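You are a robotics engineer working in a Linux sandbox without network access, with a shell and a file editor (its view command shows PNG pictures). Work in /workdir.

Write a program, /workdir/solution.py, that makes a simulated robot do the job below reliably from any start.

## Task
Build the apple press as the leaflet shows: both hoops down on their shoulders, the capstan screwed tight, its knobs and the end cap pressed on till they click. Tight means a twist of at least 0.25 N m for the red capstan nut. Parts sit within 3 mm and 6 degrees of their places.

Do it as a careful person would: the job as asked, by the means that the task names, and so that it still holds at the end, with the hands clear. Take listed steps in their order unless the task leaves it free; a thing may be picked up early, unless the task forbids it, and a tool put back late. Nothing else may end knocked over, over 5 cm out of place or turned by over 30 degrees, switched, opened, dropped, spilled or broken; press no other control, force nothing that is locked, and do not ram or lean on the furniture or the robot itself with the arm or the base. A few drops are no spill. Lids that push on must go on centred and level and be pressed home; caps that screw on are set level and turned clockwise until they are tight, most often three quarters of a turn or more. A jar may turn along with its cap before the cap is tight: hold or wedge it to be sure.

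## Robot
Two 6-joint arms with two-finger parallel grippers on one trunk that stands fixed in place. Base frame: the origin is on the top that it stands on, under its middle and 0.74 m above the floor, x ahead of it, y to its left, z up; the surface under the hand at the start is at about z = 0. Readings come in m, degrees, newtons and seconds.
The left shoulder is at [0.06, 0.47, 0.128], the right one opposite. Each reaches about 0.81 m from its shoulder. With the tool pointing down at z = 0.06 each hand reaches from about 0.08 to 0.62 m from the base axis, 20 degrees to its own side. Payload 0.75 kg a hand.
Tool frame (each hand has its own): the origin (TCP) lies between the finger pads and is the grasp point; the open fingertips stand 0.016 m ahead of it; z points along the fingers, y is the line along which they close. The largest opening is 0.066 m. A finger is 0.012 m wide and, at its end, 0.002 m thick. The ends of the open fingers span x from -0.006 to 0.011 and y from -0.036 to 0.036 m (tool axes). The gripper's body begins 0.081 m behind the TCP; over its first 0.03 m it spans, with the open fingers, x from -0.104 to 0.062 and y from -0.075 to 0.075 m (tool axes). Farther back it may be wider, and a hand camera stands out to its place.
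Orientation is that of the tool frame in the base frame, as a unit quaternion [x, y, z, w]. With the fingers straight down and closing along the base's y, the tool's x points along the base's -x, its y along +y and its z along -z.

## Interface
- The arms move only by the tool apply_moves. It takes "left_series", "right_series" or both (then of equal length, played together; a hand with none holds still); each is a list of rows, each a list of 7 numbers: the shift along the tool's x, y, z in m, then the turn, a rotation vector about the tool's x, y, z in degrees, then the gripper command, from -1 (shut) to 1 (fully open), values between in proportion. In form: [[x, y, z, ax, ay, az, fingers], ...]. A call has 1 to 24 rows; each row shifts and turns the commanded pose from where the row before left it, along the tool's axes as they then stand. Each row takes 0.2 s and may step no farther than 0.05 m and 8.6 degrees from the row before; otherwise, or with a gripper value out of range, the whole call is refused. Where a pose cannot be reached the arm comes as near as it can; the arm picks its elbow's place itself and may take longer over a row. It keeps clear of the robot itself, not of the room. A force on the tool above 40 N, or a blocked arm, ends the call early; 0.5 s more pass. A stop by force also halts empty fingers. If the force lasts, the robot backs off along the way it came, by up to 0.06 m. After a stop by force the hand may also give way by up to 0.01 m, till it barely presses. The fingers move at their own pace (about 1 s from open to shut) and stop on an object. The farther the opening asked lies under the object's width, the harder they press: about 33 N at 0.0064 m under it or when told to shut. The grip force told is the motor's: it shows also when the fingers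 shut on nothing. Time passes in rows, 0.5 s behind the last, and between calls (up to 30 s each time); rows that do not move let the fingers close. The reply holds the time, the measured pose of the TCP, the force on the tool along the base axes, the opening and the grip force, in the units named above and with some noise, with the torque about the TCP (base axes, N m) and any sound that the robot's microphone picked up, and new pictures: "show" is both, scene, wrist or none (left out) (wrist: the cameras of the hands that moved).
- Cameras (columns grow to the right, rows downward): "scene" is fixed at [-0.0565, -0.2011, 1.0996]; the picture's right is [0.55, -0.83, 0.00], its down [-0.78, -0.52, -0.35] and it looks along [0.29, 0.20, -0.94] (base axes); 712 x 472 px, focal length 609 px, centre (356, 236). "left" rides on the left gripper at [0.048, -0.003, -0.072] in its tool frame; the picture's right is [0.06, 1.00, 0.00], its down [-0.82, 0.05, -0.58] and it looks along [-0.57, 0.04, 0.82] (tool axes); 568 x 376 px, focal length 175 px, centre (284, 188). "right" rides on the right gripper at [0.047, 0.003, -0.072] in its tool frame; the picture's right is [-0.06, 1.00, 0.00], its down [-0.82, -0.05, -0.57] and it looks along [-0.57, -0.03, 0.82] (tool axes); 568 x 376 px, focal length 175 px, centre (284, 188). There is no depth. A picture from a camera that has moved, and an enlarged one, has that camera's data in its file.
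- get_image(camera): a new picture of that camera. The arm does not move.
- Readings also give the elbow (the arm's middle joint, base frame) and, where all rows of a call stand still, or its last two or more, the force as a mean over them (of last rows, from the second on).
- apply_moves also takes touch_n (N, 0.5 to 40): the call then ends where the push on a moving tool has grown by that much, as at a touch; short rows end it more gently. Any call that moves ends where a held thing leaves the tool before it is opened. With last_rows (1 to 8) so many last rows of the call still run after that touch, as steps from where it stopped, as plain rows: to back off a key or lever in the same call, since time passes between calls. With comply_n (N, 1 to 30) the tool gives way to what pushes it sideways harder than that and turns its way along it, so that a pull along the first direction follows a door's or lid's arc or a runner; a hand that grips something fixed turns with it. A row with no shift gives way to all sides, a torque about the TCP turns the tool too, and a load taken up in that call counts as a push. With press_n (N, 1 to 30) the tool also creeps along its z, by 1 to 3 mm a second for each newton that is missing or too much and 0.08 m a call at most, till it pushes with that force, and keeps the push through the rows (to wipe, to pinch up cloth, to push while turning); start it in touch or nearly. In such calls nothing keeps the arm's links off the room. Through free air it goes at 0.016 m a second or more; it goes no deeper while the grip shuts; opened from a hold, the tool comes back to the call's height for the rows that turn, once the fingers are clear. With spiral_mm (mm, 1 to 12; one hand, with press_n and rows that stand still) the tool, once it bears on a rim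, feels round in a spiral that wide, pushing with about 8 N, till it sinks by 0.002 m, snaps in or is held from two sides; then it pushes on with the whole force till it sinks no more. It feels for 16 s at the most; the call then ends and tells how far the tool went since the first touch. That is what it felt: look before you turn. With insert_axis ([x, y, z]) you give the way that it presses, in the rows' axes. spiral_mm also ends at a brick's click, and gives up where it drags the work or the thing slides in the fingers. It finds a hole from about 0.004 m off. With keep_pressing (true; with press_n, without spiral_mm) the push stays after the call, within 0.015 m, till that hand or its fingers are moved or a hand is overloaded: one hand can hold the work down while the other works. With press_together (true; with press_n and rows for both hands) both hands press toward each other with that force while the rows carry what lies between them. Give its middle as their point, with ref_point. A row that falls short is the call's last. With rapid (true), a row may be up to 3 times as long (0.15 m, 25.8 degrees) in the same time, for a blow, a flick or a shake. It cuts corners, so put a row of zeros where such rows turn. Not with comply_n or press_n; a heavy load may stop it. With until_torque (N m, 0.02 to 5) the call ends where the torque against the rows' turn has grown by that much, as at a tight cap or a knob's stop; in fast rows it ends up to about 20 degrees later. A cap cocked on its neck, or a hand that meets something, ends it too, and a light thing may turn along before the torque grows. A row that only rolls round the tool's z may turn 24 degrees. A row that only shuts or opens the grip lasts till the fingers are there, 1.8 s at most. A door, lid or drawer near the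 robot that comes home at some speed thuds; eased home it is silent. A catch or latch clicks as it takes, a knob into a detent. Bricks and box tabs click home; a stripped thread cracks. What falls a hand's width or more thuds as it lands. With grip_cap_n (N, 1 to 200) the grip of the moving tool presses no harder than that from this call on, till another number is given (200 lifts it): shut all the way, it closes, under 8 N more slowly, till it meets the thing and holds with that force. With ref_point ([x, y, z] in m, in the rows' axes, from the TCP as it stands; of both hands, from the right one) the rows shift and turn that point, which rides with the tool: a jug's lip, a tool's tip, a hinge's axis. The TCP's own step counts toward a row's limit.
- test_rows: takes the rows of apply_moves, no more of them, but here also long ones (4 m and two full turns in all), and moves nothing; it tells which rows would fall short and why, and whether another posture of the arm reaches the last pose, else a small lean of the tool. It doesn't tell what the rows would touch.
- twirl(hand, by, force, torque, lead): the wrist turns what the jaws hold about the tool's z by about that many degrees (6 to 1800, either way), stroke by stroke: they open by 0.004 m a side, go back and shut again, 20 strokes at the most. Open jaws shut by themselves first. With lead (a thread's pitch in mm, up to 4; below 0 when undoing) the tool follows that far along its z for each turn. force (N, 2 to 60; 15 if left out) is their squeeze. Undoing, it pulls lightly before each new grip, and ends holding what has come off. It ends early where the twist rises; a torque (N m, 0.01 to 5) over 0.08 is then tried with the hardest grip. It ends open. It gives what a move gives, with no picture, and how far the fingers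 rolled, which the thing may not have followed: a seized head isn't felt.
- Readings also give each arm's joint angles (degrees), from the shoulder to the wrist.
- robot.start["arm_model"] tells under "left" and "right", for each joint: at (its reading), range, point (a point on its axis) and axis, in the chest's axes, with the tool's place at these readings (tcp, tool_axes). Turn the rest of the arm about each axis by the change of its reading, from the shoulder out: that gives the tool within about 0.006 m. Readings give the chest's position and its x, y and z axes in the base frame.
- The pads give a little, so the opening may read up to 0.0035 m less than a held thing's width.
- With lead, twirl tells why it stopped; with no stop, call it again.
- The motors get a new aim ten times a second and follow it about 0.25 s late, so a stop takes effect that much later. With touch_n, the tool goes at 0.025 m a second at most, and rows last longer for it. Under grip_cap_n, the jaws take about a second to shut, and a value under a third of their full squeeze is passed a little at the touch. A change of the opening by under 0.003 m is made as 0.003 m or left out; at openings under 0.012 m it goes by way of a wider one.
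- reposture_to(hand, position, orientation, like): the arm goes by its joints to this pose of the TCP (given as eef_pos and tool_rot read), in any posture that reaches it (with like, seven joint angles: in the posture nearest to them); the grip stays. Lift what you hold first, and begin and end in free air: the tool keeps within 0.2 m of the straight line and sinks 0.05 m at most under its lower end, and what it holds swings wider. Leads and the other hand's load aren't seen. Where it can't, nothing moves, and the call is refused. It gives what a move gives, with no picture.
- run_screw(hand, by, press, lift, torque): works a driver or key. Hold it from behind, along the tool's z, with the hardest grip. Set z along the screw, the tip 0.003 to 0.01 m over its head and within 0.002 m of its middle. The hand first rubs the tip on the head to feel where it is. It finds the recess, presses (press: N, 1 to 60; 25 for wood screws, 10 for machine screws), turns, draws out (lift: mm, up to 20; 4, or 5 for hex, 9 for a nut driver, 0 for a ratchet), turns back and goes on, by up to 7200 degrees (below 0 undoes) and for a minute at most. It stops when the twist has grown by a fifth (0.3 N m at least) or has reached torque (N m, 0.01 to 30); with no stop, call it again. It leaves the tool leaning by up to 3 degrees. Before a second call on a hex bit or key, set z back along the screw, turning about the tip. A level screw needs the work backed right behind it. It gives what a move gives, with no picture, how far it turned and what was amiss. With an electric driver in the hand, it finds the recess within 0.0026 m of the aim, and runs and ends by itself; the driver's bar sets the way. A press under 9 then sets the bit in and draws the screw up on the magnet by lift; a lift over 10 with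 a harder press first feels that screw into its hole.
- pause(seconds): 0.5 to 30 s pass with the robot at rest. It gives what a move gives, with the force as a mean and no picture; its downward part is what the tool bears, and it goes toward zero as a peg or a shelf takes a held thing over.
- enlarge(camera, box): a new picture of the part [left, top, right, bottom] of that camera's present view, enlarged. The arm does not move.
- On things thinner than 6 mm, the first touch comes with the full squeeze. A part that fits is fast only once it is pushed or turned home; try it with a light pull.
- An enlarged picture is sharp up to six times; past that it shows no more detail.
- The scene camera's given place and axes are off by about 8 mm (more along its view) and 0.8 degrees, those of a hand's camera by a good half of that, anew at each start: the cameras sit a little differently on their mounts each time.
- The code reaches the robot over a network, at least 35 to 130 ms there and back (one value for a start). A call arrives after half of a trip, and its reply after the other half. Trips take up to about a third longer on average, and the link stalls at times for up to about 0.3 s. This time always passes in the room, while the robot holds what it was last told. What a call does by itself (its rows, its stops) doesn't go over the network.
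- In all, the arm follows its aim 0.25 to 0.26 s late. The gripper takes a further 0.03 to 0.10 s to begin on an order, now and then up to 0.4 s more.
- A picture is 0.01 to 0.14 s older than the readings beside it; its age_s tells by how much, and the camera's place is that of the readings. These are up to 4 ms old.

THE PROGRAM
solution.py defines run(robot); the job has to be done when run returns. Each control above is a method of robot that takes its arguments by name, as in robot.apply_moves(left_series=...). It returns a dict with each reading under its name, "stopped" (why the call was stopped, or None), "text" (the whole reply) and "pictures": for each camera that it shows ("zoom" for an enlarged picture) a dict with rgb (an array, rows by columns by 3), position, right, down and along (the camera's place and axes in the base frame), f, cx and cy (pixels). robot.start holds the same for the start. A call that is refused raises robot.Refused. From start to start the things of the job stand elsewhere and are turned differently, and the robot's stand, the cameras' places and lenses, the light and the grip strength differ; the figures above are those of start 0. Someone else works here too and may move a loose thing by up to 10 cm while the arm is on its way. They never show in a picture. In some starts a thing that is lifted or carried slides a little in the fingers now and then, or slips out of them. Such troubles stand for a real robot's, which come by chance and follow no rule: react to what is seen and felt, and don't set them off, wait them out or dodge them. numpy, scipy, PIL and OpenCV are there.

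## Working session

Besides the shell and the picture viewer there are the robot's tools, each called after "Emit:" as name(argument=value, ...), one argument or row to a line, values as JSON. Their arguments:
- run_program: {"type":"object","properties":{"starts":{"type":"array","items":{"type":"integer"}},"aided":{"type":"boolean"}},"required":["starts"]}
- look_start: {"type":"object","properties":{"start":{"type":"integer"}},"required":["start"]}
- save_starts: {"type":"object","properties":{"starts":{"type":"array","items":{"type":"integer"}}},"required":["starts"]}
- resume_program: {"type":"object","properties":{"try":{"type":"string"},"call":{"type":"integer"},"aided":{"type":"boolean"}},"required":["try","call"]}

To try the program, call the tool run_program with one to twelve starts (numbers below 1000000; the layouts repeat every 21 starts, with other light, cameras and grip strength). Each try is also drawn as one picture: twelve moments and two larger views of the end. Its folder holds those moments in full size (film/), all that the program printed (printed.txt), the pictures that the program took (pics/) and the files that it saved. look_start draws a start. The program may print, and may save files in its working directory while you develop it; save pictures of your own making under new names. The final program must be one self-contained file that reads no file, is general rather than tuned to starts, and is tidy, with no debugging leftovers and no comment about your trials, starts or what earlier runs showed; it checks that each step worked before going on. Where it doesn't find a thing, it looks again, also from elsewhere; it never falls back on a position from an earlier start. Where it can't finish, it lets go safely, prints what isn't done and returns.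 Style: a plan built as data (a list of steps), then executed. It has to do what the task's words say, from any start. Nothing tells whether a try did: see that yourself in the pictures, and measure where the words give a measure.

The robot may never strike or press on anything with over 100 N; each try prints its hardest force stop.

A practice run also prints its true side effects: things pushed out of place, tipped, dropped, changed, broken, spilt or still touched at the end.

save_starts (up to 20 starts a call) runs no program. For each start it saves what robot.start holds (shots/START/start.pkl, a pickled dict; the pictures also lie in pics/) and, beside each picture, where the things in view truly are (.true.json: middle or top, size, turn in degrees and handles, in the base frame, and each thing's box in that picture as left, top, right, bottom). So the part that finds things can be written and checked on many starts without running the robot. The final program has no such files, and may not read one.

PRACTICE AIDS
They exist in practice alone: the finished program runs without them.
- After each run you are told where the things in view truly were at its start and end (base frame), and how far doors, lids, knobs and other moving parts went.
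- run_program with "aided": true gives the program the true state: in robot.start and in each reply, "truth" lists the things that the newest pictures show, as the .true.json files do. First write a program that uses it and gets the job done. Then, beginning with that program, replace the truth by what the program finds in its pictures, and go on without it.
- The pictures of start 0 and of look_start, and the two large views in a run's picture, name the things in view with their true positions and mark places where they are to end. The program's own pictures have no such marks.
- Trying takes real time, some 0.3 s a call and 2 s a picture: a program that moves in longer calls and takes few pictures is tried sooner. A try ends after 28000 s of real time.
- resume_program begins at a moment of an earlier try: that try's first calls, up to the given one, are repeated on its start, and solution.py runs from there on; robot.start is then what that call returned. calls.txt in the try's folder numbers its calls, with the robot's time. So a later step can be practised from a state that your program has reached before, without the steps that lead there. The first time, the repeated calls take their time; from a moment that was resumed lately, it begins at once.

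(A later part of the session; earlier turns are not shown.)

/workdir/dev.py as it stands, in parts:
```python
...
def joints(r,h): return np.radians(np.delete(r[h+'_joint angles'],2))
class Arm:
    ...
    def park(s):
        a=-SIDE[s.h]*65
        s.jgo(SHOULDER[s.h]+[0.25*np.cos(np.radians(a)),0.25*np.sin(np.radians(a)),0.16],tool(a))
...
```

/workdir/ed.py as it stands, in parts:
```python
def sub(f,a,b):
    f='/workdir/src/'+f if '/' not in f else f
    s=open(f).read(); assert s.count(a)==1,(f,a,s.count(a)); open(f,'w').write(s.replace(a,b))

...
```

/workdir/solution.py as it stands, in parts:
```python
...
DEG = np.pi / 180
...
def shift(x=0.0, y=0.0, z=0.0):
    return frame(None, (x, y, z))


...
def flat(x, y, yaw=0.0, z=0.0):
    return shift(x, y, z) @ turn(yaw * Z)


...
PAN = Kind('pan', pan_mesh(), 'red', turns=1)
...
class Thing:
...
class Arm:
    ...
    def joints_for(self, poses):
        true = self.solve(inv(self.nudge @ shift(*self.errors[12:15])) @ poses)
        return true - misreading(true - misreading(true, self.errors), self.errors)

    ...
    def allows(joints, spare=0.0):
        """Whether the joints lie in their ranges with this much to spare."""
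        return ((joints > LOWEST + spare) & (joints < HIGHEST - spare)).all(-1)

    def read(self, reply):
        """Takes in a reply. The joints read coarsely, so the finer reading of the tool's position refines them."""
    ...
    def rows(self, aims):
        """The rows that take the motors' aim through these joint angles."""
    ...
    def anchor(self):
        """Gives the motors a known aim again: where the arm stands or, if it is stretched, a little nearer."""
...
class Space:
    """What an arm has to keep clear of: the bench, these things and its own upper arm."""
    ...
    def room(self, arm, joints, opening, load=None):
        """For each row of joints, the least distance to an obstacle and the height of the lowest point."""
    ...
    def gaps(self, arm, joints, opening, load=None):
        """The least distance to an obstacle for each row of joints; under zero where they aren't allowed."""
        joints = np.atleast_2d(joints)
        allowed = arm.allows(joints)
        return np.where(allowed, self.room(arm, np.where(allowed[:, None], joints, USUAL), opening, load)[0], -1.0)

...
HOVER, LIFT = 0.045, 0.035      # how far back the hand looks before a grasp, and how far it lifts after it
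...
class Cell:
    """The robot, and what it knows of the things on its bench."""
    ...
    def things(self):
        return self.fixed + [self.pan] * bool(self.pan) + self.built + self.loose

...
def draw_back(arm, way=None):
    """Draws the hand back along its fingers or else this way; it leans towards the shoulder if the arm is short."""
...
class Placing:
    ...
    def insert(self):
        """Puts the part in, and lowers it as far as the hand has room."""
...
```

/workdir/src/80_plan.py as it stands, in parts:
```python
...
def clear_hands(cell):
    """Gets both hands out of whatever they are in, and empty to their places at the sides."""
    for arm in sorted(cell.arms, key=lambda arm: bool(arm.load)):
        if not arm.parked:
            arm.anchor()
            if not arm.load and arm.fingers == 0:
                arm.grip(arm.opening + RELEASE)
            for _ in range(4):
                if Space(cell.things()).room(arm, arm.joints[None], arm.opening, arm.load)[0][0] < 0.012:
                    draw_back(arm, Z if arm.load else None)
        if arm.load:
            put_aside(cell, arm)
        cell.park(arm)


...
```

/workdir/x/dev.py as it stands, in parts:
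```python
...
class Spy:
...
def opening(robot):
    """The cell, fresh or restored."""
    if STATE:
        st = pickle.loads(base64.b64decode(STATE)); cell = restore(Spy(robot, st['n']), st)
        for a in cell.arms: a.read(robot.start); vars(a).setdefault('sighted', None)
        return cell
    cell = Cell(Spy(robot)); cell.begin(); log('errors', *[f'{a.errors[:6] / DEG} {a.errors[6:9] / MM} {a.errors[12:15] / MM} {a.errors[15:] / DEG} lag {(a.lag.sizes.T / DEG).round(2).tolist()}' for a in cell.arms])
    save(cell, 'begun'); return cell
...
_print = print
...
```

View /workdir/runs/063_start118/film.png

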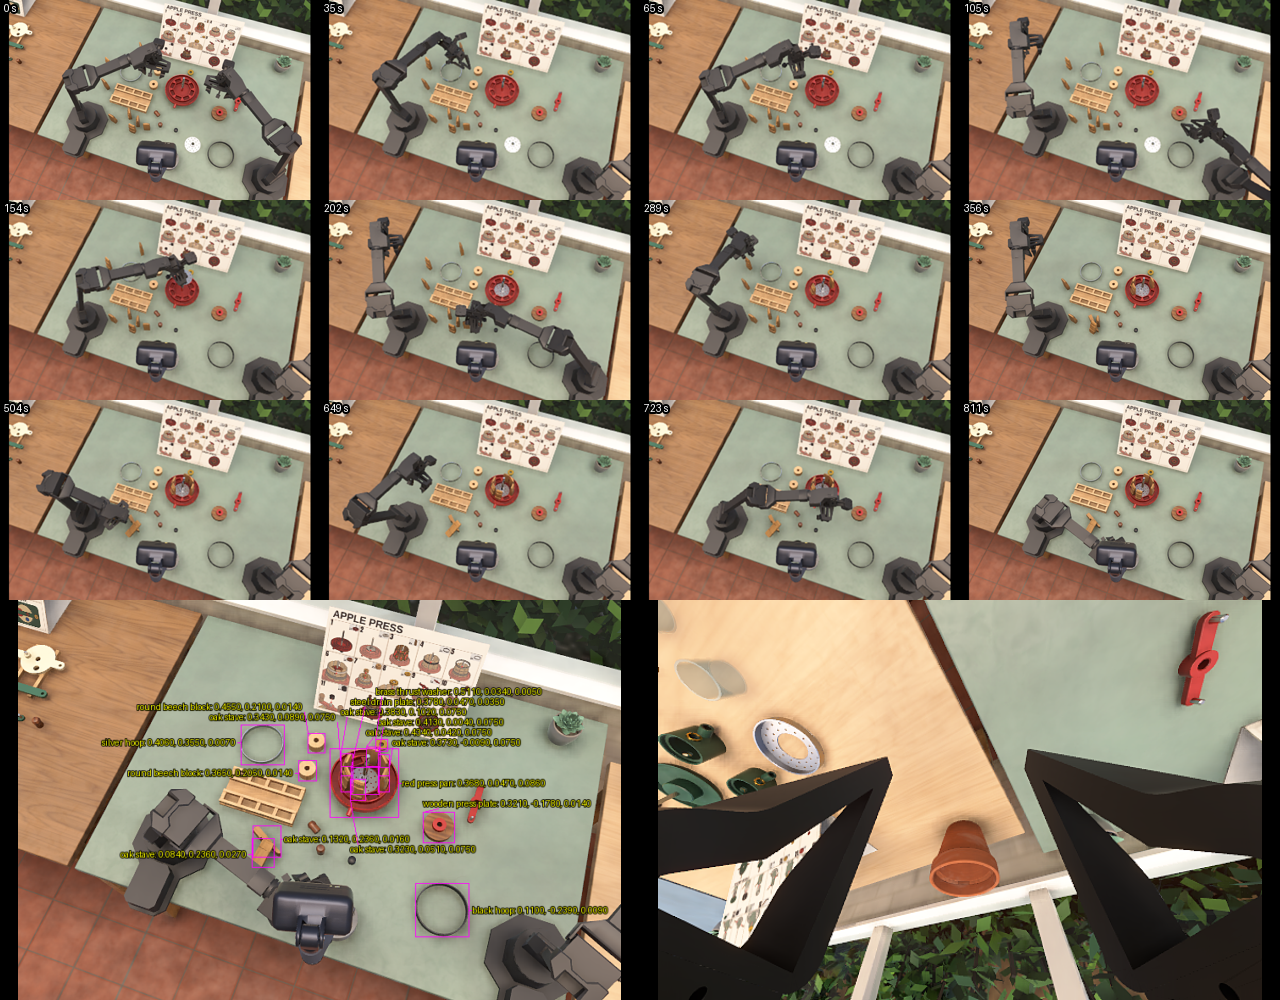

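```bash
cd /workdir && cat build.py && cat x/dev.py && cat x/e54.py && grep -n "def stand_mesh" -A16 src/25_parts.py && grep -n "def guard_mesh" -A10 src/25_parts.py
```

```text
import sys,glob,base64
# python3 build.py [NN] [extra.py ...] [state.pkl] : src modules (+ extras) -> solution.py
A=sys.argv[1:]; upto=[a for a in A if a.isdigit()]
mods=[f for f in sorted(glob.glob('/workdir/src/[0-9]*.py')) if not upto or int(f.split('/')[-1][:2])<=int(upto[0])]
s=''.join(open(f).read() for f in mods+[a for a in A if a.endswith('.py')])
for a in A:
    if a.endswith('.pkl'): s+='\nSTATE=%r\n'%base64.b64encode(open(a,'rb').read())
open('/workdir/solution.py','w').write(s); compile(s,'solution.py','exec')


# ======================= development harness (not part of the final program)
import os, pickle, time, traceback, base64
np.set_printoptions(precision=2, suppress=True, linewidth=220)
KINDS = {k.name: k for k in LOOSE + [PAN, LEAFLET, RACK, STAND]}
STATE = None
Picture.rgb = property(lambda s: s.smooth.astype(np.uint8))
class Spy:
    def __init__(s, robot, calls=0):
        s.r, s.start, s.Refused, s.n, s.t = robot, robot.start, robot.Refused, calls, robot.start['time']
        global SPY; SPY = s; os.makedirs('dbg', exist_ok=True)
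    def __getattr__(s, name):
        def call(**k):
            r = getattr(s.r, name)(**k); s.n += 1; s.t = r.get('time', s.t); s.last = r
            if name not in ('enlarge', 'get_image'):
                hs = [h for h in ('left', 'right') if h + '_series' in k] or [k.get('hand', 'left')]; h = hs[0]
                o = {a: (np.round(b, 3).tolist() if isinstance(b, (list, float)) else b) for a, b in k.items() if 'series' not in a and name != 'reposture_to'}
                extra = [l for l in r['text'].split('\n') if not l.startswith(('left_', 'right_', 'time', 'chest', 'left joints', 'right joints'))]
                log(f"  {name[:5]} {'+'.join(x[0] for x in hs)} n={len(k.get(h + '_series', []))} {o or ''} p={np.array(r[h + '_eef_pos']) * 1000} F={np.array(r.get(h + '_mean force', r[h + '_ft_force']))} T={np.array(r[h + '_ft_torque'])} o={r[h + '_opening'] * 1000:.1f} {' '.join(extra)[:300]}")
            return r
        return call
def log(*a):
    with open('log.txt', 'a') as f: print(f'{SPY.n} {SPY.t:.0f}s', *a, file=f)
def overlay(name, pic, items, note=''):
    k = min(1, 1100 / pic.size[0]); im = cv2.resize(pic.rgb, None, fx=k, fy=k, interpolation=cv2.INTER_AREA)
    for mesh, pose, bl in items:
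        o = Outline(pic, mesh, pose, bl, 3, most=400); m = o.match(np.zeros(len(o.pixels)), 1.2)[2]
        for p, v in zip(o.pixels, m):
            u, w = np.round((p + .5) * k - .5).astype(int); im[w, u] = (0, 255, 0) if v > .3 else (0, 120, 255)
    cv2.putText(im, f'{SPY.n} {name} {note}', (4, 14), 0, .5, (255, 255, 0), 1, 16)
    cv2.imwrite(f'dbg/{SPY.n:04d}_{name}.jpg', im[..., ::-1], [1, 93])
def fmt(pose): s = six_of(pose); return f'{s[:3] / MM}{s[3:] / DEG}'
_sight, _gauge, _review = Cell.sight, Cell.gauge, Cell.review
def sight_(s, arm, pic, thing, *a, **k):
    t0, p0 = arm.tool(), thing.pose; r = _sight(s, arm, pic, thing, *a, **k)
    log(f'sight {thing.kind.name} {r:.2f} tool moved {(arm.tool() - t0)[:3, 3] / MM} {rotvec(arm.tool() @ inv(t0)) / DEG} thing {(thing.pose - p0)[:2, 3] / MM} {wrap(yaw_of(thing.pose) - yaw_of(p0)) / DEG:.1f}')
    items = [(thing.kind.mesh, inv(pic.pose) @ thing.pose, pic.covers + s.blockers(pic, thing.middle, thing))]
    if arm.load: items.append((*pic.covers[1], pic.covers[:1]))
    overlay('sight', pic, items, f'{r:.2f}'); return r
def gauge_(s, arm, pic, *a, **k):
    p0 = arm.load.pose; r = _gauge(s, arm, pic, *a, **k)
    log(f'gauge {arm.load.kind.name} {r:.2f} {fmt(shift(*-PAD) @ arm.load.pose @ inv(p0) @ shift(*PAD))}')
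    overlay('gauge', pic, [(*pic.covers[1], pic.covers[:1])], f'{r:.2f}'); return r
def review_(s, pic, *a, **k):
    was = {t: t.pose for t in s.loose}; _review(s, pic, *a, **k)
    log('review: lost', [(t.kind.name, (t.middle * 1000).round().tolist()) for t in was if t not in s.loose], 'new', [(t.kind.name, round(float(t.rating), 2), (t.middle * 1000).round().tolist()) for t in s.loose if t not in was],
        'moved', np.array([np.linalg.norm((t.pose - was[t])[:3, 3]) / MM for t in was if t.pose is not was[t]]).round(), 'missing', [k.name for k in s.missing()])
    overlay('review', pic, [(t.kind.mesh, inv(pic.pose) @ t.pose, pic.covers) for t in s.things() if t.kind is not STAND and pic.inside(pic.project(t.middle)) and carry(inv(pic.pose), t.middle)[2] > .06])
Cell.sight, Cell.gauge, Cell.review = sight_, gauge_, review_
_reconsider = Cell.reconsider
def reconsider_(s, pic, thing):
    r = _reconsider(s, pic, thing); log(f'reconsider {thing.kind.name} {r} {fmt(thing.pose)} xup {thing.pose[2, 0]:.1f}'); return r
Cell.reconsider = reconsider_
_examine = Cell.examine
def examine_(s, arm, thing, *a, **k):
    r = _examine(s, arm, thing, *a, **k)
    log(f'examine {thing.kind.name} {r.rating:.2f} moved {fmt(inv(thing.pose) @ r.pose)} at {fmt(inv(s.pan.pose) @ r.pose)}')
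    pic = s.last_shot; overlay('examine', pic, [(thing.kind.mesh, inv(pic.pose) @ r.pose, pic.covers + s.blockers(pic, thing.middle, thing))], f'{r.rating:.2f}'); return r
_shoot = Cell.shoot
def shoot_(s, arm, *a, **k):
    s.last_shot = _shoot(s, arm, *a, **k); os.makedirs('rec', exist_ok=True); save(s, arm.side, 'rec/'); return s.last_shot
Cell.examine, Cell.shoot = examine_, shoot_
_send = Arm.send
def send_(s, *a, **k):
    r = _send(s, *a, **k)
    if True:
        P = s.nominal(s.joints + 1e-5 * np.eye(7, 6)); J = np.array([np.r_[(p - P[6])[:3, 3], rotvec(p @ inv(P[6]))] for p in P[:6]]) / 1e-5
        with open('kp.txt', 'a') as f: print(SPY.n, int(s.side == 'right') + 2 * s.adrift, *s.joints, *(s.aim - s.joints), *(J @ np.r_[s.force, s.torque]), file=f)
    return r
Arm.send = send_
_follow = Arm.follow
def follow_(s, path, *a, **k):
    r = _follow(s, path, *a, **k); log(f'    miss {(s.tool(path[-1]) - s.tool())[:3, 3] / MM} q {(path[-1] - s.joints) / DEG} at {(s.joints / DEG).round()}'); return r
Arm.follow = follow_
def pack(v):
    if isinstance(v, Lag): return {'lag': dict(vars(v))}
    if isinstance(v, Thing): return ('thing', v.kind.name, v.pose, v.rating)
    return [pack(u) for u in v] if isinstance(v, list) else v
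def unpack(v):
    if isinstance(v, dict) and 'lag' in v: l = Lag(); vars(l).update(v['lag']); return l
    if isinstance(v, tuple) and len(v) == 4 and isinstance(v[0], str) and v[0] == 'thing': return Thing(KINDS[v[1]], v[2], v[3])
    return [unpack(u) for u in v] if isinstance(v, list) else v
def save(cell, tag, where=''):
    st = dict(n=SPY.n, tag=tag, cell={k: pack(v) for k, v in vars(cell).items() if k not in ('robot', 'arms', 'last_shot')},
              arms=[{k: pack(v) for k, v in vars(a).items() if k not in ('robot', 'lens', 'reply')} for a in cell.arms],
              pics={a.side: dict(f=a.lens.f, cx=a.lens.centre[0] + .5, cy=a.lens.centre[1] + .5, size=a.lens.size) for a in cell.arms})
    pickle.dump(st, open(f'{where}state_{SPY.n:04d}.pkl', 'wb'))
    if not where: log('=====', tag)
def restore(robot, st):
    cell = Cell.__new__(Cell); cell.robot = robot; vars(cell).update({k: unpack(v) for k, v in st['cell'].items()}); cell.arms = []; vars(cell).setdefault('gain', 1); cell.bench = cell.fixed[0]
    for d in st['arms']:
        a = Arm.__new__(Arm); a.failures = []; a.gain = 1; vars(a).update({k: unpack(v) for k, v in d.items()}); a.robot = robot; p = st['pics'][a.side]
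        a.lens = Picture(dict(p, rgb=np.zeros((*p['size'][::-1], 3), np.uint8), right=X, down=Y, along=Z, position=0 * X)); cell.arms.append(a)
    return cell
def opening(robot):
    """The cell, fresh or restored."""
    if STATE:
        st = pickle.loads(base64.b64decode(STATE)); cell = restore(Spy(robot, st['n']), st)
        for a in cell.arms: a.read(robot.start); vars(a).setdefault('sighted', None)
        return cell
    cell = Cell(Spy(robot)); cell.begin(); log('errors', *[f'{a.errors[:6] / DEG} {a.errors[6:9] / MM} {a.errors[12:15] / MM} {a.errors[15:] / DEG} lag {(a.lag.sizes.T / DEG).round(2).tolist()}' for a in cell.arms])
    save(cell, 'begun'); return cell
def snap(cell, name='snap', size=0.13, z=0.08):
    pic = Picture(cell.robot.get_image(camera='scene')['pictures']['scene']); pic.pose = pic.told @ cell.askew
    c = pic.project(cell.pan.pose[:3, 3] + z * Z); h = np.array([1.5, 1]) * size * pic.f / 1.05
    r = cell.robot.enlarge(camera='scene', box=np.clip(np.r_[c - h, c + h], 0, np.r_[pic.size, pic.size]).tolist())
    cv2.imwrite(f'dbg/{SPY.n:04d}_{name}.jpg', r['pictures']['zoom']['rgb'][..., ::-1], [1, 93])
    if 'truth' in r: log('truth', [(t['name'][:9], np.round(carry(inv(cell.pan.pose), t['centre']) * 1000).tolist(), t['tilt']) for t in r['truth'] if np.linalg.norm((t['centre'] - cell.pan.pose[:3, 3])[:2]) < .1 and ('stave' not in t['name'] or abs(t['centre'][2] - .075) > .001) and 'pan' not in t['name']])
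_print = print
def print(*a, **k):
    if 'file' in k: return _print(*a, **k)
    import sys
    log('PRINT', *a)
    if sys.exc_info()[0] not in (None, Trouble): log(traceback.format_exc())
    _print(SPY.n, *a)
for _n in ('line_up', 'feel_in', 'insert', 'drape'):
    def _w(f, n):
        def g(s, *a, **k):
            r = f(s, *a, **k); log(n, r, s.offset() / MM, 'tilt', rotvec(inv(s.place) @ s.arm.tool() @ s.arm.load.pose) / DEG, 'drop', s.choice.drop, s.choice.door); return r
        return g
    setattr(Placing, _n, _w(getattr(Placing, _n), _n))
for _s in PLAN: _s.put = getattr(Placing, _s.put.__name__)
_take = take
def take(cell, arm, thing, grasp):
    log('TAKE', arm.side, thing.kind.name, fmt(thing.pose), 'tool z', (thing.pose @ grasp.pose)[:3, 2], 'w', grasp.width); return _take(cell, arm, thing, grasp)
_clear = clear_hands
def clear_hands(cell):
    save(cell, 'clearing'); _clear(cell); snap(cell)
def experiment(cell):
    try:
        for step in PLAN[len(cell.built):]:
            perform(cell, step); save(cell, step.title + ' done')
        print('BUILT')
    finally:
        clear_hands(cell)
def run(robot):
    try:
        experiment(opening(robot))
    except Exception as e:
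        log(traceback.format_exc()); print('EXC', repr(e)[:200])
    log('cpu', time.process_time())


def experiment(cell):
    show = lambda: [(t.kind.name, round(float(t.rating), 2), (t.middle * 1000).round().tolist()) for t in cell.loose if t.kind is CAP]
    print('after begin', show(), 'missing', [k.name for k in cell.missing()])
    cell.loose = [t for t in cell.loose if t.kind is not CAP] + [Thing(CAP, flat(0.04, 0.42), 0.6)]
    perform(cell, PLAN[-1]); print('cap on', len(cell.built)); clear_hands(cell)
54:def stand_mesh():
55-    """The robot's fixed parts: the pole in the middle and the feet of both arms."""
56-    solids = [lathe('steel', [(56, 0), (56, 25), (34, 35), (34, 80)], sides=12),
57-              lathe('steel', [(27, 0), (32, 680)], pose=shift(3, 0, 60) @ turn(-17.3 * DEG * Y), sides=8)]
58-    for side in (1, -1):
59-        solids.append(lathe('black', [(110, 0), (110, 15), (72, 20), (72, 170)], pose=shift(60, 470 * side), sides=16))
60-        solids.append(box('black', (-125, 0), (side * 410, side * 530), (0, 65)))
61-    return Mesh(*solids)
62-
63-
64-def guard_mesh():
65-    """The room round those parts that the robot won't let a hand into."""
66-    solids = [lathe('steel', [(63, 0), (63, 51), (42, 52), (42, 89)], sides=16),
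67-              lathe('steel', [(37, 0), (37, 680)], pose=shift(-5, 0, 60) @ turn(-16 * DEG * Y), sides=12)]
68-    for side in (1, -1):
69-        solids.append(lathe('black', [(112, 0), (112, 100), (72, 101), (72, 170)], pose=shift(60, 470 * side), sides=24))
70-        solids.append(box('black', (-125, 0), (side * 400, side * 540), (0, 75)))
64:def guard_mesh():
65-    """The room round those parts that the robot won't let a hand into."""
66-    solids = [lathe('steel', [(63, 0), (63, 51), (42, 52), (42, 89)], sides=16),
67-              lathe('steel', [(37, 0), (37, 680)], pose=shift(-5, 0, 60) @ turn(-16 * DEG * Y), sides=12)]
68-    for side in (1, -1):
69-        solids.append(lathe('black', [(112, 0), (112, 100), (72, 101), (72, 170)], pose=shift(60, 470 * side), sides=24))
70-        solids.append(box('black', (-125, 0), (side * 400, side * 540), (0, 75)))
71-    return Mesh(*solids)
72-
73-
74-def rack_mesh(lit=False):
```

```bash
cd /workdir && cat src/55_ways.py
```

```text
# ---------------------------------------------------------------- choosing arms and grasps

HOVER, LIFT = 0.045, 0.035      # how far back the hand looks before a grasp, and how far it lifts after it
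APPROACH, RELEASE = 0.014, 0.009        # how much wider than the part the fingers stand
RELAY = 6.0     # what it costs to put a part down on its way and take it anew


@dataclass
class Seat:
    """Where a part is to go: any of the poses, given in the frame of the base."""
    base: Thing
    poses: np.ndarray
    mouth: float            # how high above its place the part begins to go in
    drop: float = 0.0       # how far it may slide home by itself
    clear: float = 0.01     # how far above the mouth it is lined up
    doors: tuple = ((0, 0, 0),)     # where, from there, it may come from
    yielding: tuple = ()    # things that give way to a finger

    @property
    def entry(self):
        return self.mouth + self.clear


@dataclass
class Choice:
    """A way to take a part or to put it down, and what speaks against it."""
    cost: float = np.inf
    pose: np.ndarray = None
    drop: float = 0.0
    door: tuple = None
    thing: Thing = None
    hold: tuple = None
    seat: Seat = None

    def __lt__(self, other):
        return self.cost < other.cost


def strain(arm, poses):
    """How awkward each pose is for the arm, and how like one that failed; infinite where it has no reach to spare."""
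    joints = arm.joints_for(poses.reshape(-1, 4, 4))
    _, lift, elbow, roll, wrist, spin = joints.T / DEG
    cost = ((np.maximum(50 - elbow, 0) / 16) ** 2 + (np.maximum(40 - wrist, 0) / 20) ** 2 + (np.maximum(wrist - 105, 0) / 12) ** 2
            + (roll / 110) ** 2 + (spin / 170) ** 4 + (np.maximum(lift - 50, 0) / 12) ** 2)
    for failure in arm.failures:
        cost += 2.5 * np.exp(-(((poses.reshape(-1, 4, 4) - failure) / [0.6, 0.6, 0.6, 0.08]) ** 2).sum((1, 2)))
    return np.where(arm.allows(joints, 3 * DEG) & (elbow > 28), cost, np.inf).reshape(poses.shape[:-2])


def handy(tools):
    """Whether the fingers point downward and close along a level line."""
    return (np.abs(tools[..., 2, 1]) < 0.2) & (tools[..., 2, 2] < -0.3)


def cramp(gap, least=0.003):
    """What it costs to have only this much room."""
    return np.inf if gap < least else 2 * max(0, 1 - (gap - least) / 0.008) ** 2


def cheapest(costs, finish, bound=np.inf):
    """The best of the choices that finish gives; it only adds to their costs, so the dear ones needn't be tried."""
    best = Choice()
    for index in np.argsort(costs):
        if costs[index] >= min(best.cost, bound):
            break
        best = min(best, finish(index))
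    return best


def backed(pose, distances):
    return np.array([pose @ shift(z=-distance) for distance in distances])


def raised(pose, heights):
    return np.array([shift(z=height) @ pose for height in heights])


class Ways:
    """Finds how a part can be taken from among the things, and how it can be put down among them."""

    def __init__(self, things, brush=0.0):
        self.things, self.spaces = things, {}
        self.brush = brush      # how much closer than usual the fingers may come to what lies round a part

    def space(self, near, *but):
        key = (*np.round(near[:2], 1), *but)
        if key not in self.spaces:
            self.spaces[key] = Space([thing for thing in self.things if thing not in but and (
                thing.kind is STAND or np.linalg.norm(thing.middle - near) < 0.35 + thing.kind.mesh.radius)])
        return self.spaces[key]

    def take(self, arm, thing, grasp, bound=np.inf):
        """The choice holds the thing's pose that the grasp belongs to."""
        poses = thing.pose @ thing.kind.twins
        tools = poses @ grasp.pose
        if not handy(tools).any():
            return Choice()
        costs = np.maximum(strain(arm, tools), strain(arm, shift(z=LIFT) @ tools)) + np.where(handy(tools), 0, np.inf)
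        opening = min(grasp.width + APPROACH, WIDEST)

        def finish(index):
            joints = arm.joints_for(backed(tools[index], np.linspace(0, HOVER, 4)))
            gaps = self.space(thing.middle, thing).gaps(arm, joints, opening)
            if thing not in self.spaces:
                self.spaces[thing] = Space([thing], floor=-1)
            own = self.spaces[thing].gaps(arm, joints[:2], opening).min()
            cost = costs[index] + cramp(gaps.min() + self.brush) + cramp(gaps[-1], 0.009) + cramp(own + 0.008, 0.01)
            return Choice(cost, poses[index])

        return cheapest(costs, finish, bound)

    def put(self, arm, seat, kind, grasp, bound=np.inf, but=None):
        """The choice holds the part's pose in the frame of the seat's base."""
        tools = seat.base.pose @ seat.poses @ grasp.pose
        costs = np.maximum(strain(arm, shift(z=seat.drop) @ tools), strain(arm, shift(z=seat.entry) @ tools))
        opening, load = min(grasp.width + RELEASE, WIDEST), Thing(kind, inv(grasp.pose))
        heights = np.unique(np.r_[np.arange(0, seat.entry, 0.008), seat.drop, seat.entry])

        def finish(index):
            space = self.space(tools[index][:3, 3], but, *seat.yielding)
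            gaps = space.gaps(arm, arm.joints_for(raised(tools[index], heights)), opening)
            gaps, best = np.minimum.accumulate(gaps[::-1])[::-1], Choice()
            for height, gap in zip(heights[heights <= seat.drop], gaps):
                cost = costs[index] + cramp(gap) + height / 0.04
                if cost < best.cost:
                    away = backed(shift(z=height) @ tools[index], (0.01, 0.025, HOVER))
                    cost += cramp(space.gaps(arm, arm.joints_for(away), opening).min())
                    best = min(best, Choice(cost, seat.poses[index], height))
            entry = shift(z=seat.entry) @ tools[index]
            for door in seat.doors if best.pose is not None else ():
                offset = (seat.base.pose @ best.pose)[:3, :3] @ door
                poses = np.array([shift(*offset * share) @ entry for share in (1, 0.5)])
                if strain(arm, poses[0]) < np.inf:
                    if (space.gaps(arm, arm.joints_for(poses), grasp.width, load) > [0.008, 0.002]).all():
                        return replace(best, door=door)
            return Choice()

        return cheapest(costs, finish, bound)


def bench_stops(things, kind):
    """Poses of a part on free spots of the bench, and what each costs for want of room or of a firm stand."""
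    spots = np.array([(x, y) for x in np.arange(0.06, 0.5, 0.015) for y in np.arange(-0.36, 0.37, 0.015)])
    points = np.vstack([carry(thing.pose, thing.kind.skin) for thing in things])
    room = cKDTree(points[points[:, 2] < PARTS_TOP, :2]).query(spots)[0]
    stops, costs, taken = [], [], np.zeros(len(spots), bool)
    for index in np.argsort(0.1 * np.abs(spots[:, 1]) - np.minimum(room, 0.1)):
        for rest in () if taken[index] else kind.rests:
            upright = rest[2, 2] > 0.9
            spare = room[index] - np.linalg.norm(carry(rest, kind.mesh.points)[:, :2], axis=1).max()
            for yaw in np.arange(0, 360 / kind.turns if upright else 360, 30) * DEG if spare > 0.015 else ():
                stops.append(flat(*spots[index], yaw) @ rest)
                costs.append(max(0, 2 - spare / 0.025) + 1.5 * (not upright))
        if not taken[index]:
            taken |= np.linalg.norm(spots - spots[index], axis=1) < 0.08
    return np.array(stops), np.array(costs)


def bench_strains(arm, kind, grasp, stops):
    """What it costs to have a part at each stop with this grasp, as far as the arm and the bench decide that."""
    tools = stops[:, None] @ kind.twins @ grasp.pose
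    spheres = hand_spheres(round(min(grasp.width + APPROACH, WIDEST), 3))
    fits = handy(tools)
    fits[fits] = (tools[fits][:, 2, :3] @ spheres[:, :3].T + tools[fits][:, 2, 3:] - spheres[:, 3]).min(1) > 0.001
    strains = np.full(fits.shape, np.inf)
    if fits.any():
        strains[fits] = np.maximum(strain(arm, tools[fits]), strain(arm, shift(z=LIFT) @ tools[fits]))
    return strains.min(1)


class Journey:
    """How one of some like parts gets to a seat: in one go, or by stops on the bench at which a hand takes it anew."""

    def __init__(self, ways, arms, parts, seat):
        self.ways, self.parts, self.kind = ways, parts, parts[0].kind
        lying = any(not part.upright for part in parts)
        self.holds = list(itertools.product(arms, self.kind.grasps + self.kind.low_grasps * lying))
        self.penalties = np.array([grasp.penalty for _, grasp in self.holds])
        but = parts[0] if len(parts) == 1 else None
        self.direct = self.penalties + [self.ways.put(arm, seat, self.kind, grasp, but=but).cost for arm, grasp in self.holds]

    def pick(self, parts, onward):
        """The cheapest way to take one of the parts, given what the rest of the way costs with each hold."""
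        def finish(index):
            best = Choice()
            for part in parts:
                best = min(best, replace(self.ways.take(self.holds[index][0], part, self.holds[index][1], best.cost), thing=part))
            return replace(best, cost=best.cost + onward[index], hold=self.holds[index])

        return cheapest(onward, finish)

    def first_pick(self):
        best = self.pick(self.parts, self.direct)
        return best if best.cost < RELAY + self.direct.min() + 2 else min(best, self.pick(self.parts, self.onward))

    def stops(self):
        return bench_stops(self.ways.things, self.kind)

    def at_stops(self, arm, grasp):
        return bench_strains(arm, self.kind, grasp, self.stops[0]) + self.stops[1]

    def table(self):
        return np.stack([self.at_stops(*hold) for hold in self.holds], 1)

    def onward(self):
        """What the way to the seat costs with each hold, by up to two stops."""
        costs = self.direct
        for _ in range(2):
            from_stops = (self.table + costs).min(1, keepdims=True)
            costs = np.minimum(costs, (self.table + from_stops).min(0) + RELAY + self.penalties)
        return costs

    def stop(self, arm, grasp, bench):
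        """The best seat on the bench for the part as the hand now holds it."""
        def finish(index):
            seat = Seat(bench, self.stops[0][index] @ self.kind.twins, 0, clear=0.02)
            cost = self.ways.put(arm, seat, self.kind, grasp).cost + 2 * self.stops[1][index]
            if cost < np.inf:
                cost += self.pick([Thing(self.kind, self.stops[0][index])], self.onward).cost
            return Choice(cost, seat=seat)

        costs = self.at_stops(arm, grasp) + (self.table + self.onward).min(1)
        costs[np.argsort(costs)[60:]] = np.inf
        return cheapest(costs, finish)
```

```bash
cd /workdir && cat > x/e55.py <<'EOF'


def run(robot):
    cell = Cell(Spy(robot, 480))
    arm = cell.arms[0]
    _print('joints', arm.joints / DEG, 'pos', arm.tool()[:3, 3], 'z', arm.tool()[:3, 2], 'x', arm.tool()[:3, 0], 'open', arm.opening)
    _print(robot.start['text'])
    _print('room', Space(cell.things()).room(arm, arm.joints[None], arm.opening))
    arm.fingers = arm.opening
    tool = arm.tool()
    for name, way in (('back', -tool[:3, 2]), ('up', Z), ('x', X), ('y', Y)):
        path = arm.joints_for(np.array([shift(*d * way) @ tool for d in np.linspace(0.009, 0.045, 5)]))
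        _print(name, Space(cell.things()).room(arm, path, arm.opening)[0])
        r = robot.test_rows(left_series=arm.rows(path)); _print(name, r['text'][:600])
    arm.adrift = False
    for k in range(3):
        try:
            draw_back(arm)
        except Trouble as e:
            _print('draw_back', e)
        _print(arm.reply['text'][:1500])
        _print('room', Space(cell.things()).room(arm, arm.joints[None], arm.opening), arm.joints / DEG)
        arm.anchor(); _print('adrift', arm.adrift)
    try:
        cell.pan = Thing(PAN, flat(0.378, 0.047)); cell.park(arm)
    except Trouble as e:
        _print('park', e)
    _print(arm.reply['text'][:1500])
EOF
python3 build.py x/dev.py x/e55.py && echo built
```

```text
built
```

Emit:
resume_program(
  try="063_start118",
  call=480,
)

```text
start 118: the program crashed; ended at 796 s after 0 calls; force stops 0; side effects: none; picture: runs/064_start118/film.png
truly, at the start (base frame, m): red press pan middle [0.368, 0.047, 0.086], turned -95.0 degrees; oak stave middle [0.084, 0.222, 0.049], turned 84.0 degrees; oak stave middle [0.129, 0.209, 0.049], turned 18.0 degrees; oak stave middle [0.274, 0.446, 0.049], turned -120.0 degrees; oak stave middle [0.121, 0.156, 0.049], turned -73.0 degrees; oak stave middle [0.545, 0.339, 0.049], turned -147.0 degrees; oak stave middle [0.153, 0.265, 0.049], turned 30.0 degrees; oak stave middle [0.393, 0.484, 0.049], turned 63.0 degrees; oak stave middle [0.106, 0.334, 0.049], turned -105.0 degrees; steel drain plate middle [0.115, -0.092, 0.009], turned 55.0 degrees; black hoop middle [0.11, -0.239, 0.009], turned 95.0 degrees; silver hoop middle [0.406, 0.355, 0.007], turned -93.0 degrees; wooden press plate middle [0.321, -0.178, 0.014], turned -88.0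 degrees; round beech block middle [0.365, 0.205, 0.014], turned -47.0 degrees; round beech block middle [0.455, 0.21, 0.014], turned -76.0 degrees; brass thrust washer middle [0.511, 0.034, 0.005], turned 178.0 degrees
truly, at the end (base frame, m): red press pan middle [0.368, 0.047, 0.086], turned -95.0 degrees; oak stave middle [0.084, 0.236, 0.027], turned 78.0 degrees; oak stave middle [0.434, 0.042, 0.075], turned -95.0 degrees; oak stave middle [0.373, -0.009, 0.075], turned 175.0 degrees; oak stave middle [0.413, 0.004, 0.075], turned -140.0 degrees; oak stave middle [0.343, 0.089, 0.075], turned 40.0 degrees; oak stave middle [0.132, 0.236, 0.016], turned -94.0 degrees; oak stave middle [0.383, 0.102, 0.075], turned -5.0 degrees; oak stave middle [0.323, 0.051, 0.075], turned 85.0 degrees; steel drain plate middle [0.378, 0.047, 0.035], turned 129.0 degrees; black hoop middle [0.11, -0.239, 0.009], turned 95.0 degrees; silver hoop middle [0.406, 0.355, 0.007], turned -93.0 degrees; wooden press plate middle [0.321, -0.178, 0.014], turned -88.0 degrees; round beech block middle [0.365, 0.205, 0.014], turned -47.0 degrees; round beech block middle [0.455, 0.21, 0.014], turned -76.0 degrees; brass thrust washer middle [0.511, 0.034, 0.005], turned 178.0 degrees
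Traceback (most recent call last):
  File "solution.py", line 2479, in run
    cell = Cell(Spy(robot, 480))
  File "solution.py", line 1397, in __init__
    self.arms = [Arm(robot, 'left'), Arm(robot, 'right')]
                 ~~~^^^^^^^^^^^^^^^
  File "solution.py", line 623, in __init__
    first = Picture(robot.start['pictures'][side])
                    ~~~~~~~~~~~~~~~~~~~~~~~^^^^^^
KeyError: 'left'
```

```bash
cd /workdir && md5sum solution.py old/final_063.py && diff -r src old/src_063 && echo "src same" && ls runs/057_start*/state_* | head -2 && S=$(ls runs/057_start86/state_* | head -1) && python3 - <<'EOF'
s=open('/workdir/x/e55.py').read()
s=s.replace("""    cell = Cell(Spy(robot, 480))
""","""    cell = opening(robot)
    cell.fixed, cell.built, cell.loose, cell.pan = cell.fixed[:1], [], [], Thing(PAN, flat(0.378, 0.047))
    for a in cell.arms:
        a.errors = np.zeros(27); a.nudge = np.eye(4); a.aim = a.joints
    cell.arms[0].anchor()
""")
open('/workdir/x/e55.py','w').write(s)
EOF
python3 build.py x/dev.py x/e55.py $S && echo built $S
```

```text
52e1fd7403720555f1a5e93aff1dec44  solution.py
0c8ac89efcc8087bf3adcc91b48d6456  old/final_063.py
src same
runs/057_start38/state_0102.pkl
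runs/057_start38/state_0137.pkl
built runs/057_start86/state_0100.pkl
```

Emit:
resume_program(
  try="063_start118",
  call=480,
)

```text
start 118: the program ran to its end; ended at 809 s after 13 calls; force stops 0; side effects: none; picture: runs/065_start118/film.png
truly, at the start (base frame, m): red press pan middle [0.368, 0.047, 0.086], turned -95.0 degrees; oak stave middle [0.084, 0.222, 0.049], turned 84.0 degrees; oak stave middle [0.129, 0.209, 0.049], turned 18.0 degrees; oak stave middle [0.274, 0.446, 0.049], turned -120.0 degrees; oak stave middle [0.121, 0.156, 0.049], turned -73.0 degrees; oak stave middle [0.545, 0.339, 0.049], turned -147.0 degrees; oak stave middle [0.153, 0.265, 0.049], turned 30.0 degrees; oak stave middle [0.393, 0.484, 0.049], turned 63.0 degrees; oak stave middle [0.106, 0.334, 0.049], turned -105.0 degrees; steel drain plate middle [0.115, -0.092, 0.009], turned 55.0 degrees; black hoop middle [0.11, -0.239, 0.009], turned 95.0 degrees; silver hoop middle [0.406, 0.355, 0.007], turned -93.0 degrees; wooden press plate middle [0.321, -0.178, 0.014], turned -88.0 degrees; round beech block middle [0.365, 0.205, 0.014], turned -47.0 degrees; round beech block middle [0.455, 0.21, 0.014], turned -76.0 degrees; brass thrust washer middle [0.511, 0.034, 0.005], turned 178.0 degrees
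truly, at the end (base frame, m): red press pan middle [0.368, 0.047, 0.086], turned -95.0 degrees; oak stave middle [0.084, 0.236, 0.027], turned 78.0 degrees; oak stave middle [0.434, 0.042, 0.075], turned -95.0 degrees; oak stave middle [0.373, -0.009, 0.075], turned 175.0 degrees; oak stave middle [0.413, 0.004, 0.075], turned -140.0 degrees; oak stave middle [0.343, 0.089, 0.075], turned 40.0 degrees; oak stave middle [0.132, 0.236, 0.016], turned -94.0 degrees; oak stave middle [0.383, 0.102, 0.075], turned -5.0 degrees; oak stave middle [0.323, 0.051, 0.075], turned 85.0 degrees; steel drain plate middle [0.378, 0.047, 0.035], turned 129.0 degrees; black hoop middle [0.11, -0.239, 0.009], turned 95.0 degrees; silver hoop middle [0.406, 0.355, 0.007], turned -93.0 degrees; wooden press plate middle [0.321, -0.178, 0.014], turned -88.0 degrees; round beech block middle [0.365, 0.205, 0.014], turned -47.0 degrees; round beech block middle [0.455, 0.21, 0.014], turned -76.0 degrees; brass thrust washer middle [0.511, 0.034, 0.005], turned 178.0 degrees
.0287
left_grip_force: 0.0
left_joint angles: [103.8, 16.5, 0.0, 98.0, -18.4, 98.6, -28.5]
left_elbow: [0.026, 0.3319, 0.3989]
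right_eef_pos: [0.275, -0.5712, 0.2867]
right_tool_rot: [0.219, 0.976, -0.003, 0.003]
right_ft_force: [0.6, 0.3, 0.1]
right_ft_torque: [-0.01, 0.01, -0.05]
right_opening: 0.066
right_grip_force: 0.2
right_joint angles: [-25.0, -22.2, 0.0, 101.0, -0.2, 100.8, 0.2]
right_elbow: [0.007, -0.4449, 0.4282]
left joints allow a turn about the tool's z of: [140.0, 0.0]
chest position: [0.0001, 0.0001, 0.1279]
chest axes: [[1.0, 0.0, 0.0], [0.0, 1.0, 0.0], [0.0, 0.0, 1.0]]
room (array([-0.01]), array([0.1])) [103.83  16.43  98.07 -18.37  98.69 -28.5 ]
adrift False
time: 806.0
left_eef_pos: [0.0264, 0.134, 0.1518]
left_tool_rot: [0.875, 0.363, 0.295, -0.124]
left_ft_force: [-0.5, -0.8, 0.1]
left_ft_torque: [0.07, 0.01, 0.0]
left_opening: 0.0287
left_grip_force: 0.0
left_joint angles: [105.7, 18.3, 0.0, 87.9, -17.8, 106.8, -29.4]
left_elbow: [0.0189, 0.3249, 0.3939]
right_eef_pos: [0.275, -0.5712, 0.2867]
right_tool_rot: [0.219, 0.976, -0.003, 0.003]
right_ft_force: [0.6, -1.0, 0.2]
right_ft_torque: [0.0, 0.0, 0.01]
right_opening: 0.066
right_grip_force: 0.1
right_joint angles: [-25.0, -22.2, 0.0, 101.0, -0.2, 100.8, 0.2]
right_elbow: [0.007, -0.4449, 0.4282]
left joints allow a turn about the tool's z of: [140.0, 0.0]
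chest position: [0.0001, 0.0001, 0.1279]
chest axes: [[1.0, 0.0, 0.0], [0.0, 1.0, 0.0], [0.0, 0.0, 1.0]]
room (array([-0.03]), array([0.14])) [105.69  18.24  87.92 -17.8  106.86 -29.4 ]
adrift False
park a place is out of reach
time: 808.5
left_eef_pos: [0.0262, 0.133, 0.1513]
left_tool_rot: [0.876, 0.362, 0.293, -0.122]
left_ft_force: [-2.4, -3.6, 0.5]
left_ft_torque: [0.07, -0.04, 0.05]
left_opening: 0.0287
left_grip_force: 0.1
left_joint angles: [105.7, 18.2, 0.0, 87.9, -17.8, 106.4, -29.4]
left_elbow: [0.0189, 0.3249, 0.3939]
left hand out of reach, approached as far as the arm can: row 1 (row 1: the arm would meet the robot's body; short by 0.004 m and 1.0 degrees)
right_eef_pos: [0.275, -0.5712, 0.2867]
right_tool_rot: [0.219, 0.976, -0.003, 0.003]
right_ft_force: [1.3, 0.3, -0.9]
right_ft_torque: [0.01, 0.01, 0.02]
right_opening: 0.066
right_grip_force: 0.1
right_joint angles: [-25.0, -22.2, 0.0, 101.0, -0.2, 100.8, 0.2]
right_elbow: [0.007, -0.4449, 0.4282]
left joints allow a turn about the tool's z of: [140.0, 0.0]
chest position: [0.0001, 0.0001, 0.1279]
chest axes: [[1.0, 0.0, 0.0], [0.0, 1.0, 0.0], [0.0, 0.0, 1.0]]
```

```bash
cd /workdir && grep -v "^right_\|^chest\|^left_ft\|^left_grip\|^left_elbow\|^left joints" runs/065_start118/printed.txt | cut -c1-420 | head -60
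```

```text
joints [ 99.26  16.08 114.79 -20.76  82.61 -26.8 ] pos [0.09 0.2  0.05] z [ 0.43  0.45 -0.79] x [0.56 0.55 0.62] open 0.0287
time: 796.2
left_eef_pos: [0.0864, 0.1971, 0.0466]
left_tool_rot: [0.872, 0.363, 0.3, -0.133]
left_opening: 0.0287
left_joint angles: [99.2, 16.1, 0.0, 114.8, -20.7, 82.7, -26.8]
room (array([0.01]), array([0.03]))
back [0.02 0.02 0.02 0.01 0.01]
back every row is in reach
up [0.02 0.03 0.03 0.03 0.03]
up every row is in reach
x [0.02 0.02 0.02 0.02 0.02]
x every row is in reach
y [0.02 0.03 0.04 0.04 0.04]
y every row is in reach
time: 799.8
left_eef_pos: [0.0668, 0.1743, 0.0815]
left_tool_rot: [0.874, 0.362, 0.298, -0.128]
left_opening: 0.0287
left_joint angles: [101.6, 15.8, 0.0, 106.8, -19.3, 90.7, -27.8]
room (array([0.01]), array([0.07])) [101.6   15.73 106.8  -19.31  90.75 -27.8 ]
adrift False
time: 802.9
left_eef_pos: [0.0464, 0.1541, 0.1162]
left_tool_rot: [0.874, 0.362, 0.297, -0.126]
left_opening: 0.0287
left_joint angles: [103.8, 16.5, 0.0, 98.0, -18.4, 98.6, -28.5]
room (array([-0.01]), array([0.1])) [103.83  16.43  98.07 -18.37  98.69 -28.5 ]
adrift False
time: 806.0
left_eef_pos: [0.0264, 0.134, 0.1518]
left_tool_rot: [0.875, 0.363, 0.295, -0.124]
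left_opening: 0.0287
left_joint angles: [105.7, 18.3, 0.0, 87.9, -17.8, 106.8, -29.4]
room (array([-0.03]), array([0.14])) [105.69  18.24  87.92 -17.8  106.86 -29.4 ]
adrift False
park a place is out of reach
time: 808.5
left_eef_pos: [0.0262, 0.133, 0.1513]
left_tool_rot: [0.876, 0.362, 0.293, -0.122]
left_opening: 0.0287
left_joint angles: [105.7, 18.2, 0.0, 87.9, -17.8, 106.4, -29.4]
left hand out of reach, approached as far as the arm can: row 1 (row 1: the arm would meet the robot's body; short by 0.004 m and 1.0 degrees)
```

```bash
cd /workdir && cp old/final_063.py solution.py && cat ed.py && python3 - <<'EOF'
import sys; sys.path.insert(0,'/workdir')
from ed import sub
sub('src/80_plan.py','''def clear_hands(cell):
    """Gets both hands out of whatever they are in, and empty to their places at the sides."""''','''def work_free(cell, arm):
    """Draws a hand out from among the things: back, or upward if it holds one or has the robot's body behind it."""
    space, body = Space(cell.things()), Space([cell.bench], floor=-1)
    for _ in range(4):
        if space.room(arm, arm.joints[None], arm.opening, arm.load)[0][0] < 0.012:
            behind = arm.joints_for(arm.tool() @ shift(z=-HOVER))
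            cornered = arm.allows(behind) and body.gaps(arm, behind, arm.opening)[0] < 0.015
            draw_back(arm, Z if arm.load or cornered else None)


def clear_hands(cell):
    """Gets both hands out of whatever they are in, and empty to their places at the sides."""''')
sub('src/80_plan.py','''            for _ in range(4):
                if Space(cell.things()).room(arm, arm.joints[None], arm.opening, arm.load)[0][0] < 0.012:
                    draw_back(arm, Z if arm.load else None)
''','''            work_free(cell, arm)
''')
EOF
cat off.py; cat t_pics.py; ls runs/063_start118/pics | tail -50 | tr '\n' ' '
```

```text
def sub(f,a,b):
    f='/workdir/src/'+f if '/' not in f else f
    s=open(f).read(); assert s.count(a)==1,(f,a,s.count(a)); open(f,'w').write(s.replace(a,b))

def cut(f,a,b,new):
    f='/workdir/src/'+f if '/' not in f else f
    s=open(f).read(); assert s.count(a)==1,(f,a,s.count(a)); i=s.index(a); j=s.index(b,i+1) if b else len(s); open(f,'w').write(s[:i]+new+s[j:])
from cal import *
import json
exec(open('/workdir/x/dev.py').read().split('_sight, _gauge')[0].split('class Spy')[0])
_d=open('/workdir/x/dev.py').read(); exec(_d[_d.index('def pack'):_d.index('def opening')])
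def state(run,n=None):
    fs=sorted(glob.glob(f'/workdir/runs/{run}/state_*.pkl')); f=[x for x in fs if n is None or int(x[-8:-4])<=n][-1]
    cell=restore(None,pickle.load(open(f,'rb'))); return cell
def picture(run,n,cell=None,side=None,opening=None,gain=1):
    calls=[int(l.split()[0]) for l in open(f'/workdir/runs/{run}/calls.txt') if 'enlarge' in l or 'get_image' in l]
    fs=sorted((x for x in glob.glob(f'/workdir/runs/{run}/pics/*.png') if '/000_' not in x),key=lambda x:int(x.split('/')[-1].split('_')[0]))
    f=fs[calls.index(n)-len(calls)]; d=json.load(open(f[:-4]+'.json')); d['rgb']=cv2.imread(f)[...,::-1].copy()
    p=Picture(d,gain); p.raw=d['rgb']
    if side:
        arm=cell.arms[side=='right']; arm.joints=arm.solve(p.told@inv(arm.mount)); arm.nudge=np.eye(4); p.pose=arm.camera(); hand=inv(p.pose)@arm.tool()
        p.covers=[(finger_mesh(opening or arm.opening),hand)]
        if arm.load: p.covers.append((arm.load.kind.mesh,hand@arm.load.pose))
    return p
def overhead(run,n,cell):
    """n: call of the last tile"""
    ps=[picture(run,k) for k in range(n-15,n+1)]; whole=picture(run,n-16).raw; h,w=whole.shape[0]//4,whole.shape[1]//4; rows=[]
    for i in range(4):
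        rows.append(np.hstack([np.minimum(ps[4*i+j].raw*np.median((whole[i*h:i*h+h,j*w:j*w+w]+1.)/(cv2.resize(ps[4*i+j].raw,(w,h))+1.),axis=(0,1)),255).astype(np.uint8) for j in range(4)]))
    t=ps[0].told; p=Picture(dict(rgb=np.vstack(rows),f=ps[0].f,cx=ps[0].centre[0]+.5,cy=ps[0].centre[1]+.5,right=t[:3,0],down=t[:3,1],along=t[:3,2],position=t[:3,3])); p.pose=p.told@cell.askew; return p
def tintmap(p):
    t=tints(p); im=np.zeros_like(p.rgb)
    for k,c in dict(bench=(0,90,0),red=(255,0,0),wood=(255,160,60),brass=(255,255,0),black=(60,60,160),pale=(255,255,255)).items(): im[t[k]]=c
    return im

def replay(run,n,gain=None):
    """cell, arm and picture as they were at the hand picture of call n"""
    st=pickle.load(open(f'/workdir/runs/{run}/rec/state_{n:04d}.pkl','rb')); cell=restore(None,st); arm=cell.arms[st['tag']=='right']
    p=picture(run,n,gain=gain or arm.gain); p.pose,p.doubt=arm.camera(),0.003; hand=inv(p.pose)@arm.tool()
    p.covers=[(finger_mesh(arm.opening+0.002*bool(arm.load)),hand)]+([(arm.load.kind.mesh,hand@arm.load.pose)] if arm.load else [])
    cell.shoot=lambda *a,**k: p
    return cell,arm,p
import sys,glob,cv2,numpy as np
run,lo,hi,out=sys.argv[1],int(sys.argv[2]),int(sys.argv[3]),sys.argv[4]
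L=[l.split() for l in open(f'runs/{run}/calls.txt')]
calls=[int(l[0]) for l in L if l[-1] in('enlarge','get_image')]
fs=sorted((x for x in glob.glob(f'runs/{run}/pics/*.png') if '/000_' not in x),key=lambda x:int(x.split('/')[-1].split('_')[0]))
assert len(fs)==len(calls),(len(fs),len(calls))
scene=[int(l[0]) for l in L if l[-1]=='get_image']; print('overheads at',scene)
T=[]
for n,f in zip(calls,fs):
    if lo<=n<=hi and not any(0<n-s<=16 for s in scene):
        im=cv2.resize(cv2.imread(f),(300,200),interpolation=cv2.INTER_AREA); cv2.putText(im,str(n),(4,16),0,.6,(0,255,255),2); T.append(im)
while len(T)%5: T.append(0*T[0])
cv2.imwrite(out,np.vstack([np.hstack(T[i:i+5]) for i in range(0,len(T),5)])); print(len(T))
475_zoom.json 475_zoom.png 478_zoom.json 478_zoom.png 481_zoom.json 481_zoom.png 484_zoom.json 484_zoom.png 489_zoom.json 489_zoom.png 490_zoom.json 490_zoom.png 501_scene.json 501_scene.png 502_zoom.json 502_zoom.png 503_zoom.json 503_zoom.png 504_zoom.json 504_zoom.png 505_zoom.json 505_zoom.png 506_zoom.json 506_zoom.png 507_zoom.json 507_zoom.png 508_zoom.json 508_zoom.png 509_zoom.json 509_zoom.png 510_zoom.json 510_zoom.png 511_zoom.json 511_zoom.png 512_zoom.json 512_zoom.png 513_zoom.json 513_zoom.png 514_zoom.json 514_zoom.png 515_zoom.json 515_zoom.png 516_zoom.json 516_zoom.png 517_zoom.json 517_zoom.png 521_zoom.json 521_zoom.png 522_zoom.json 522_zoom.png 
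```

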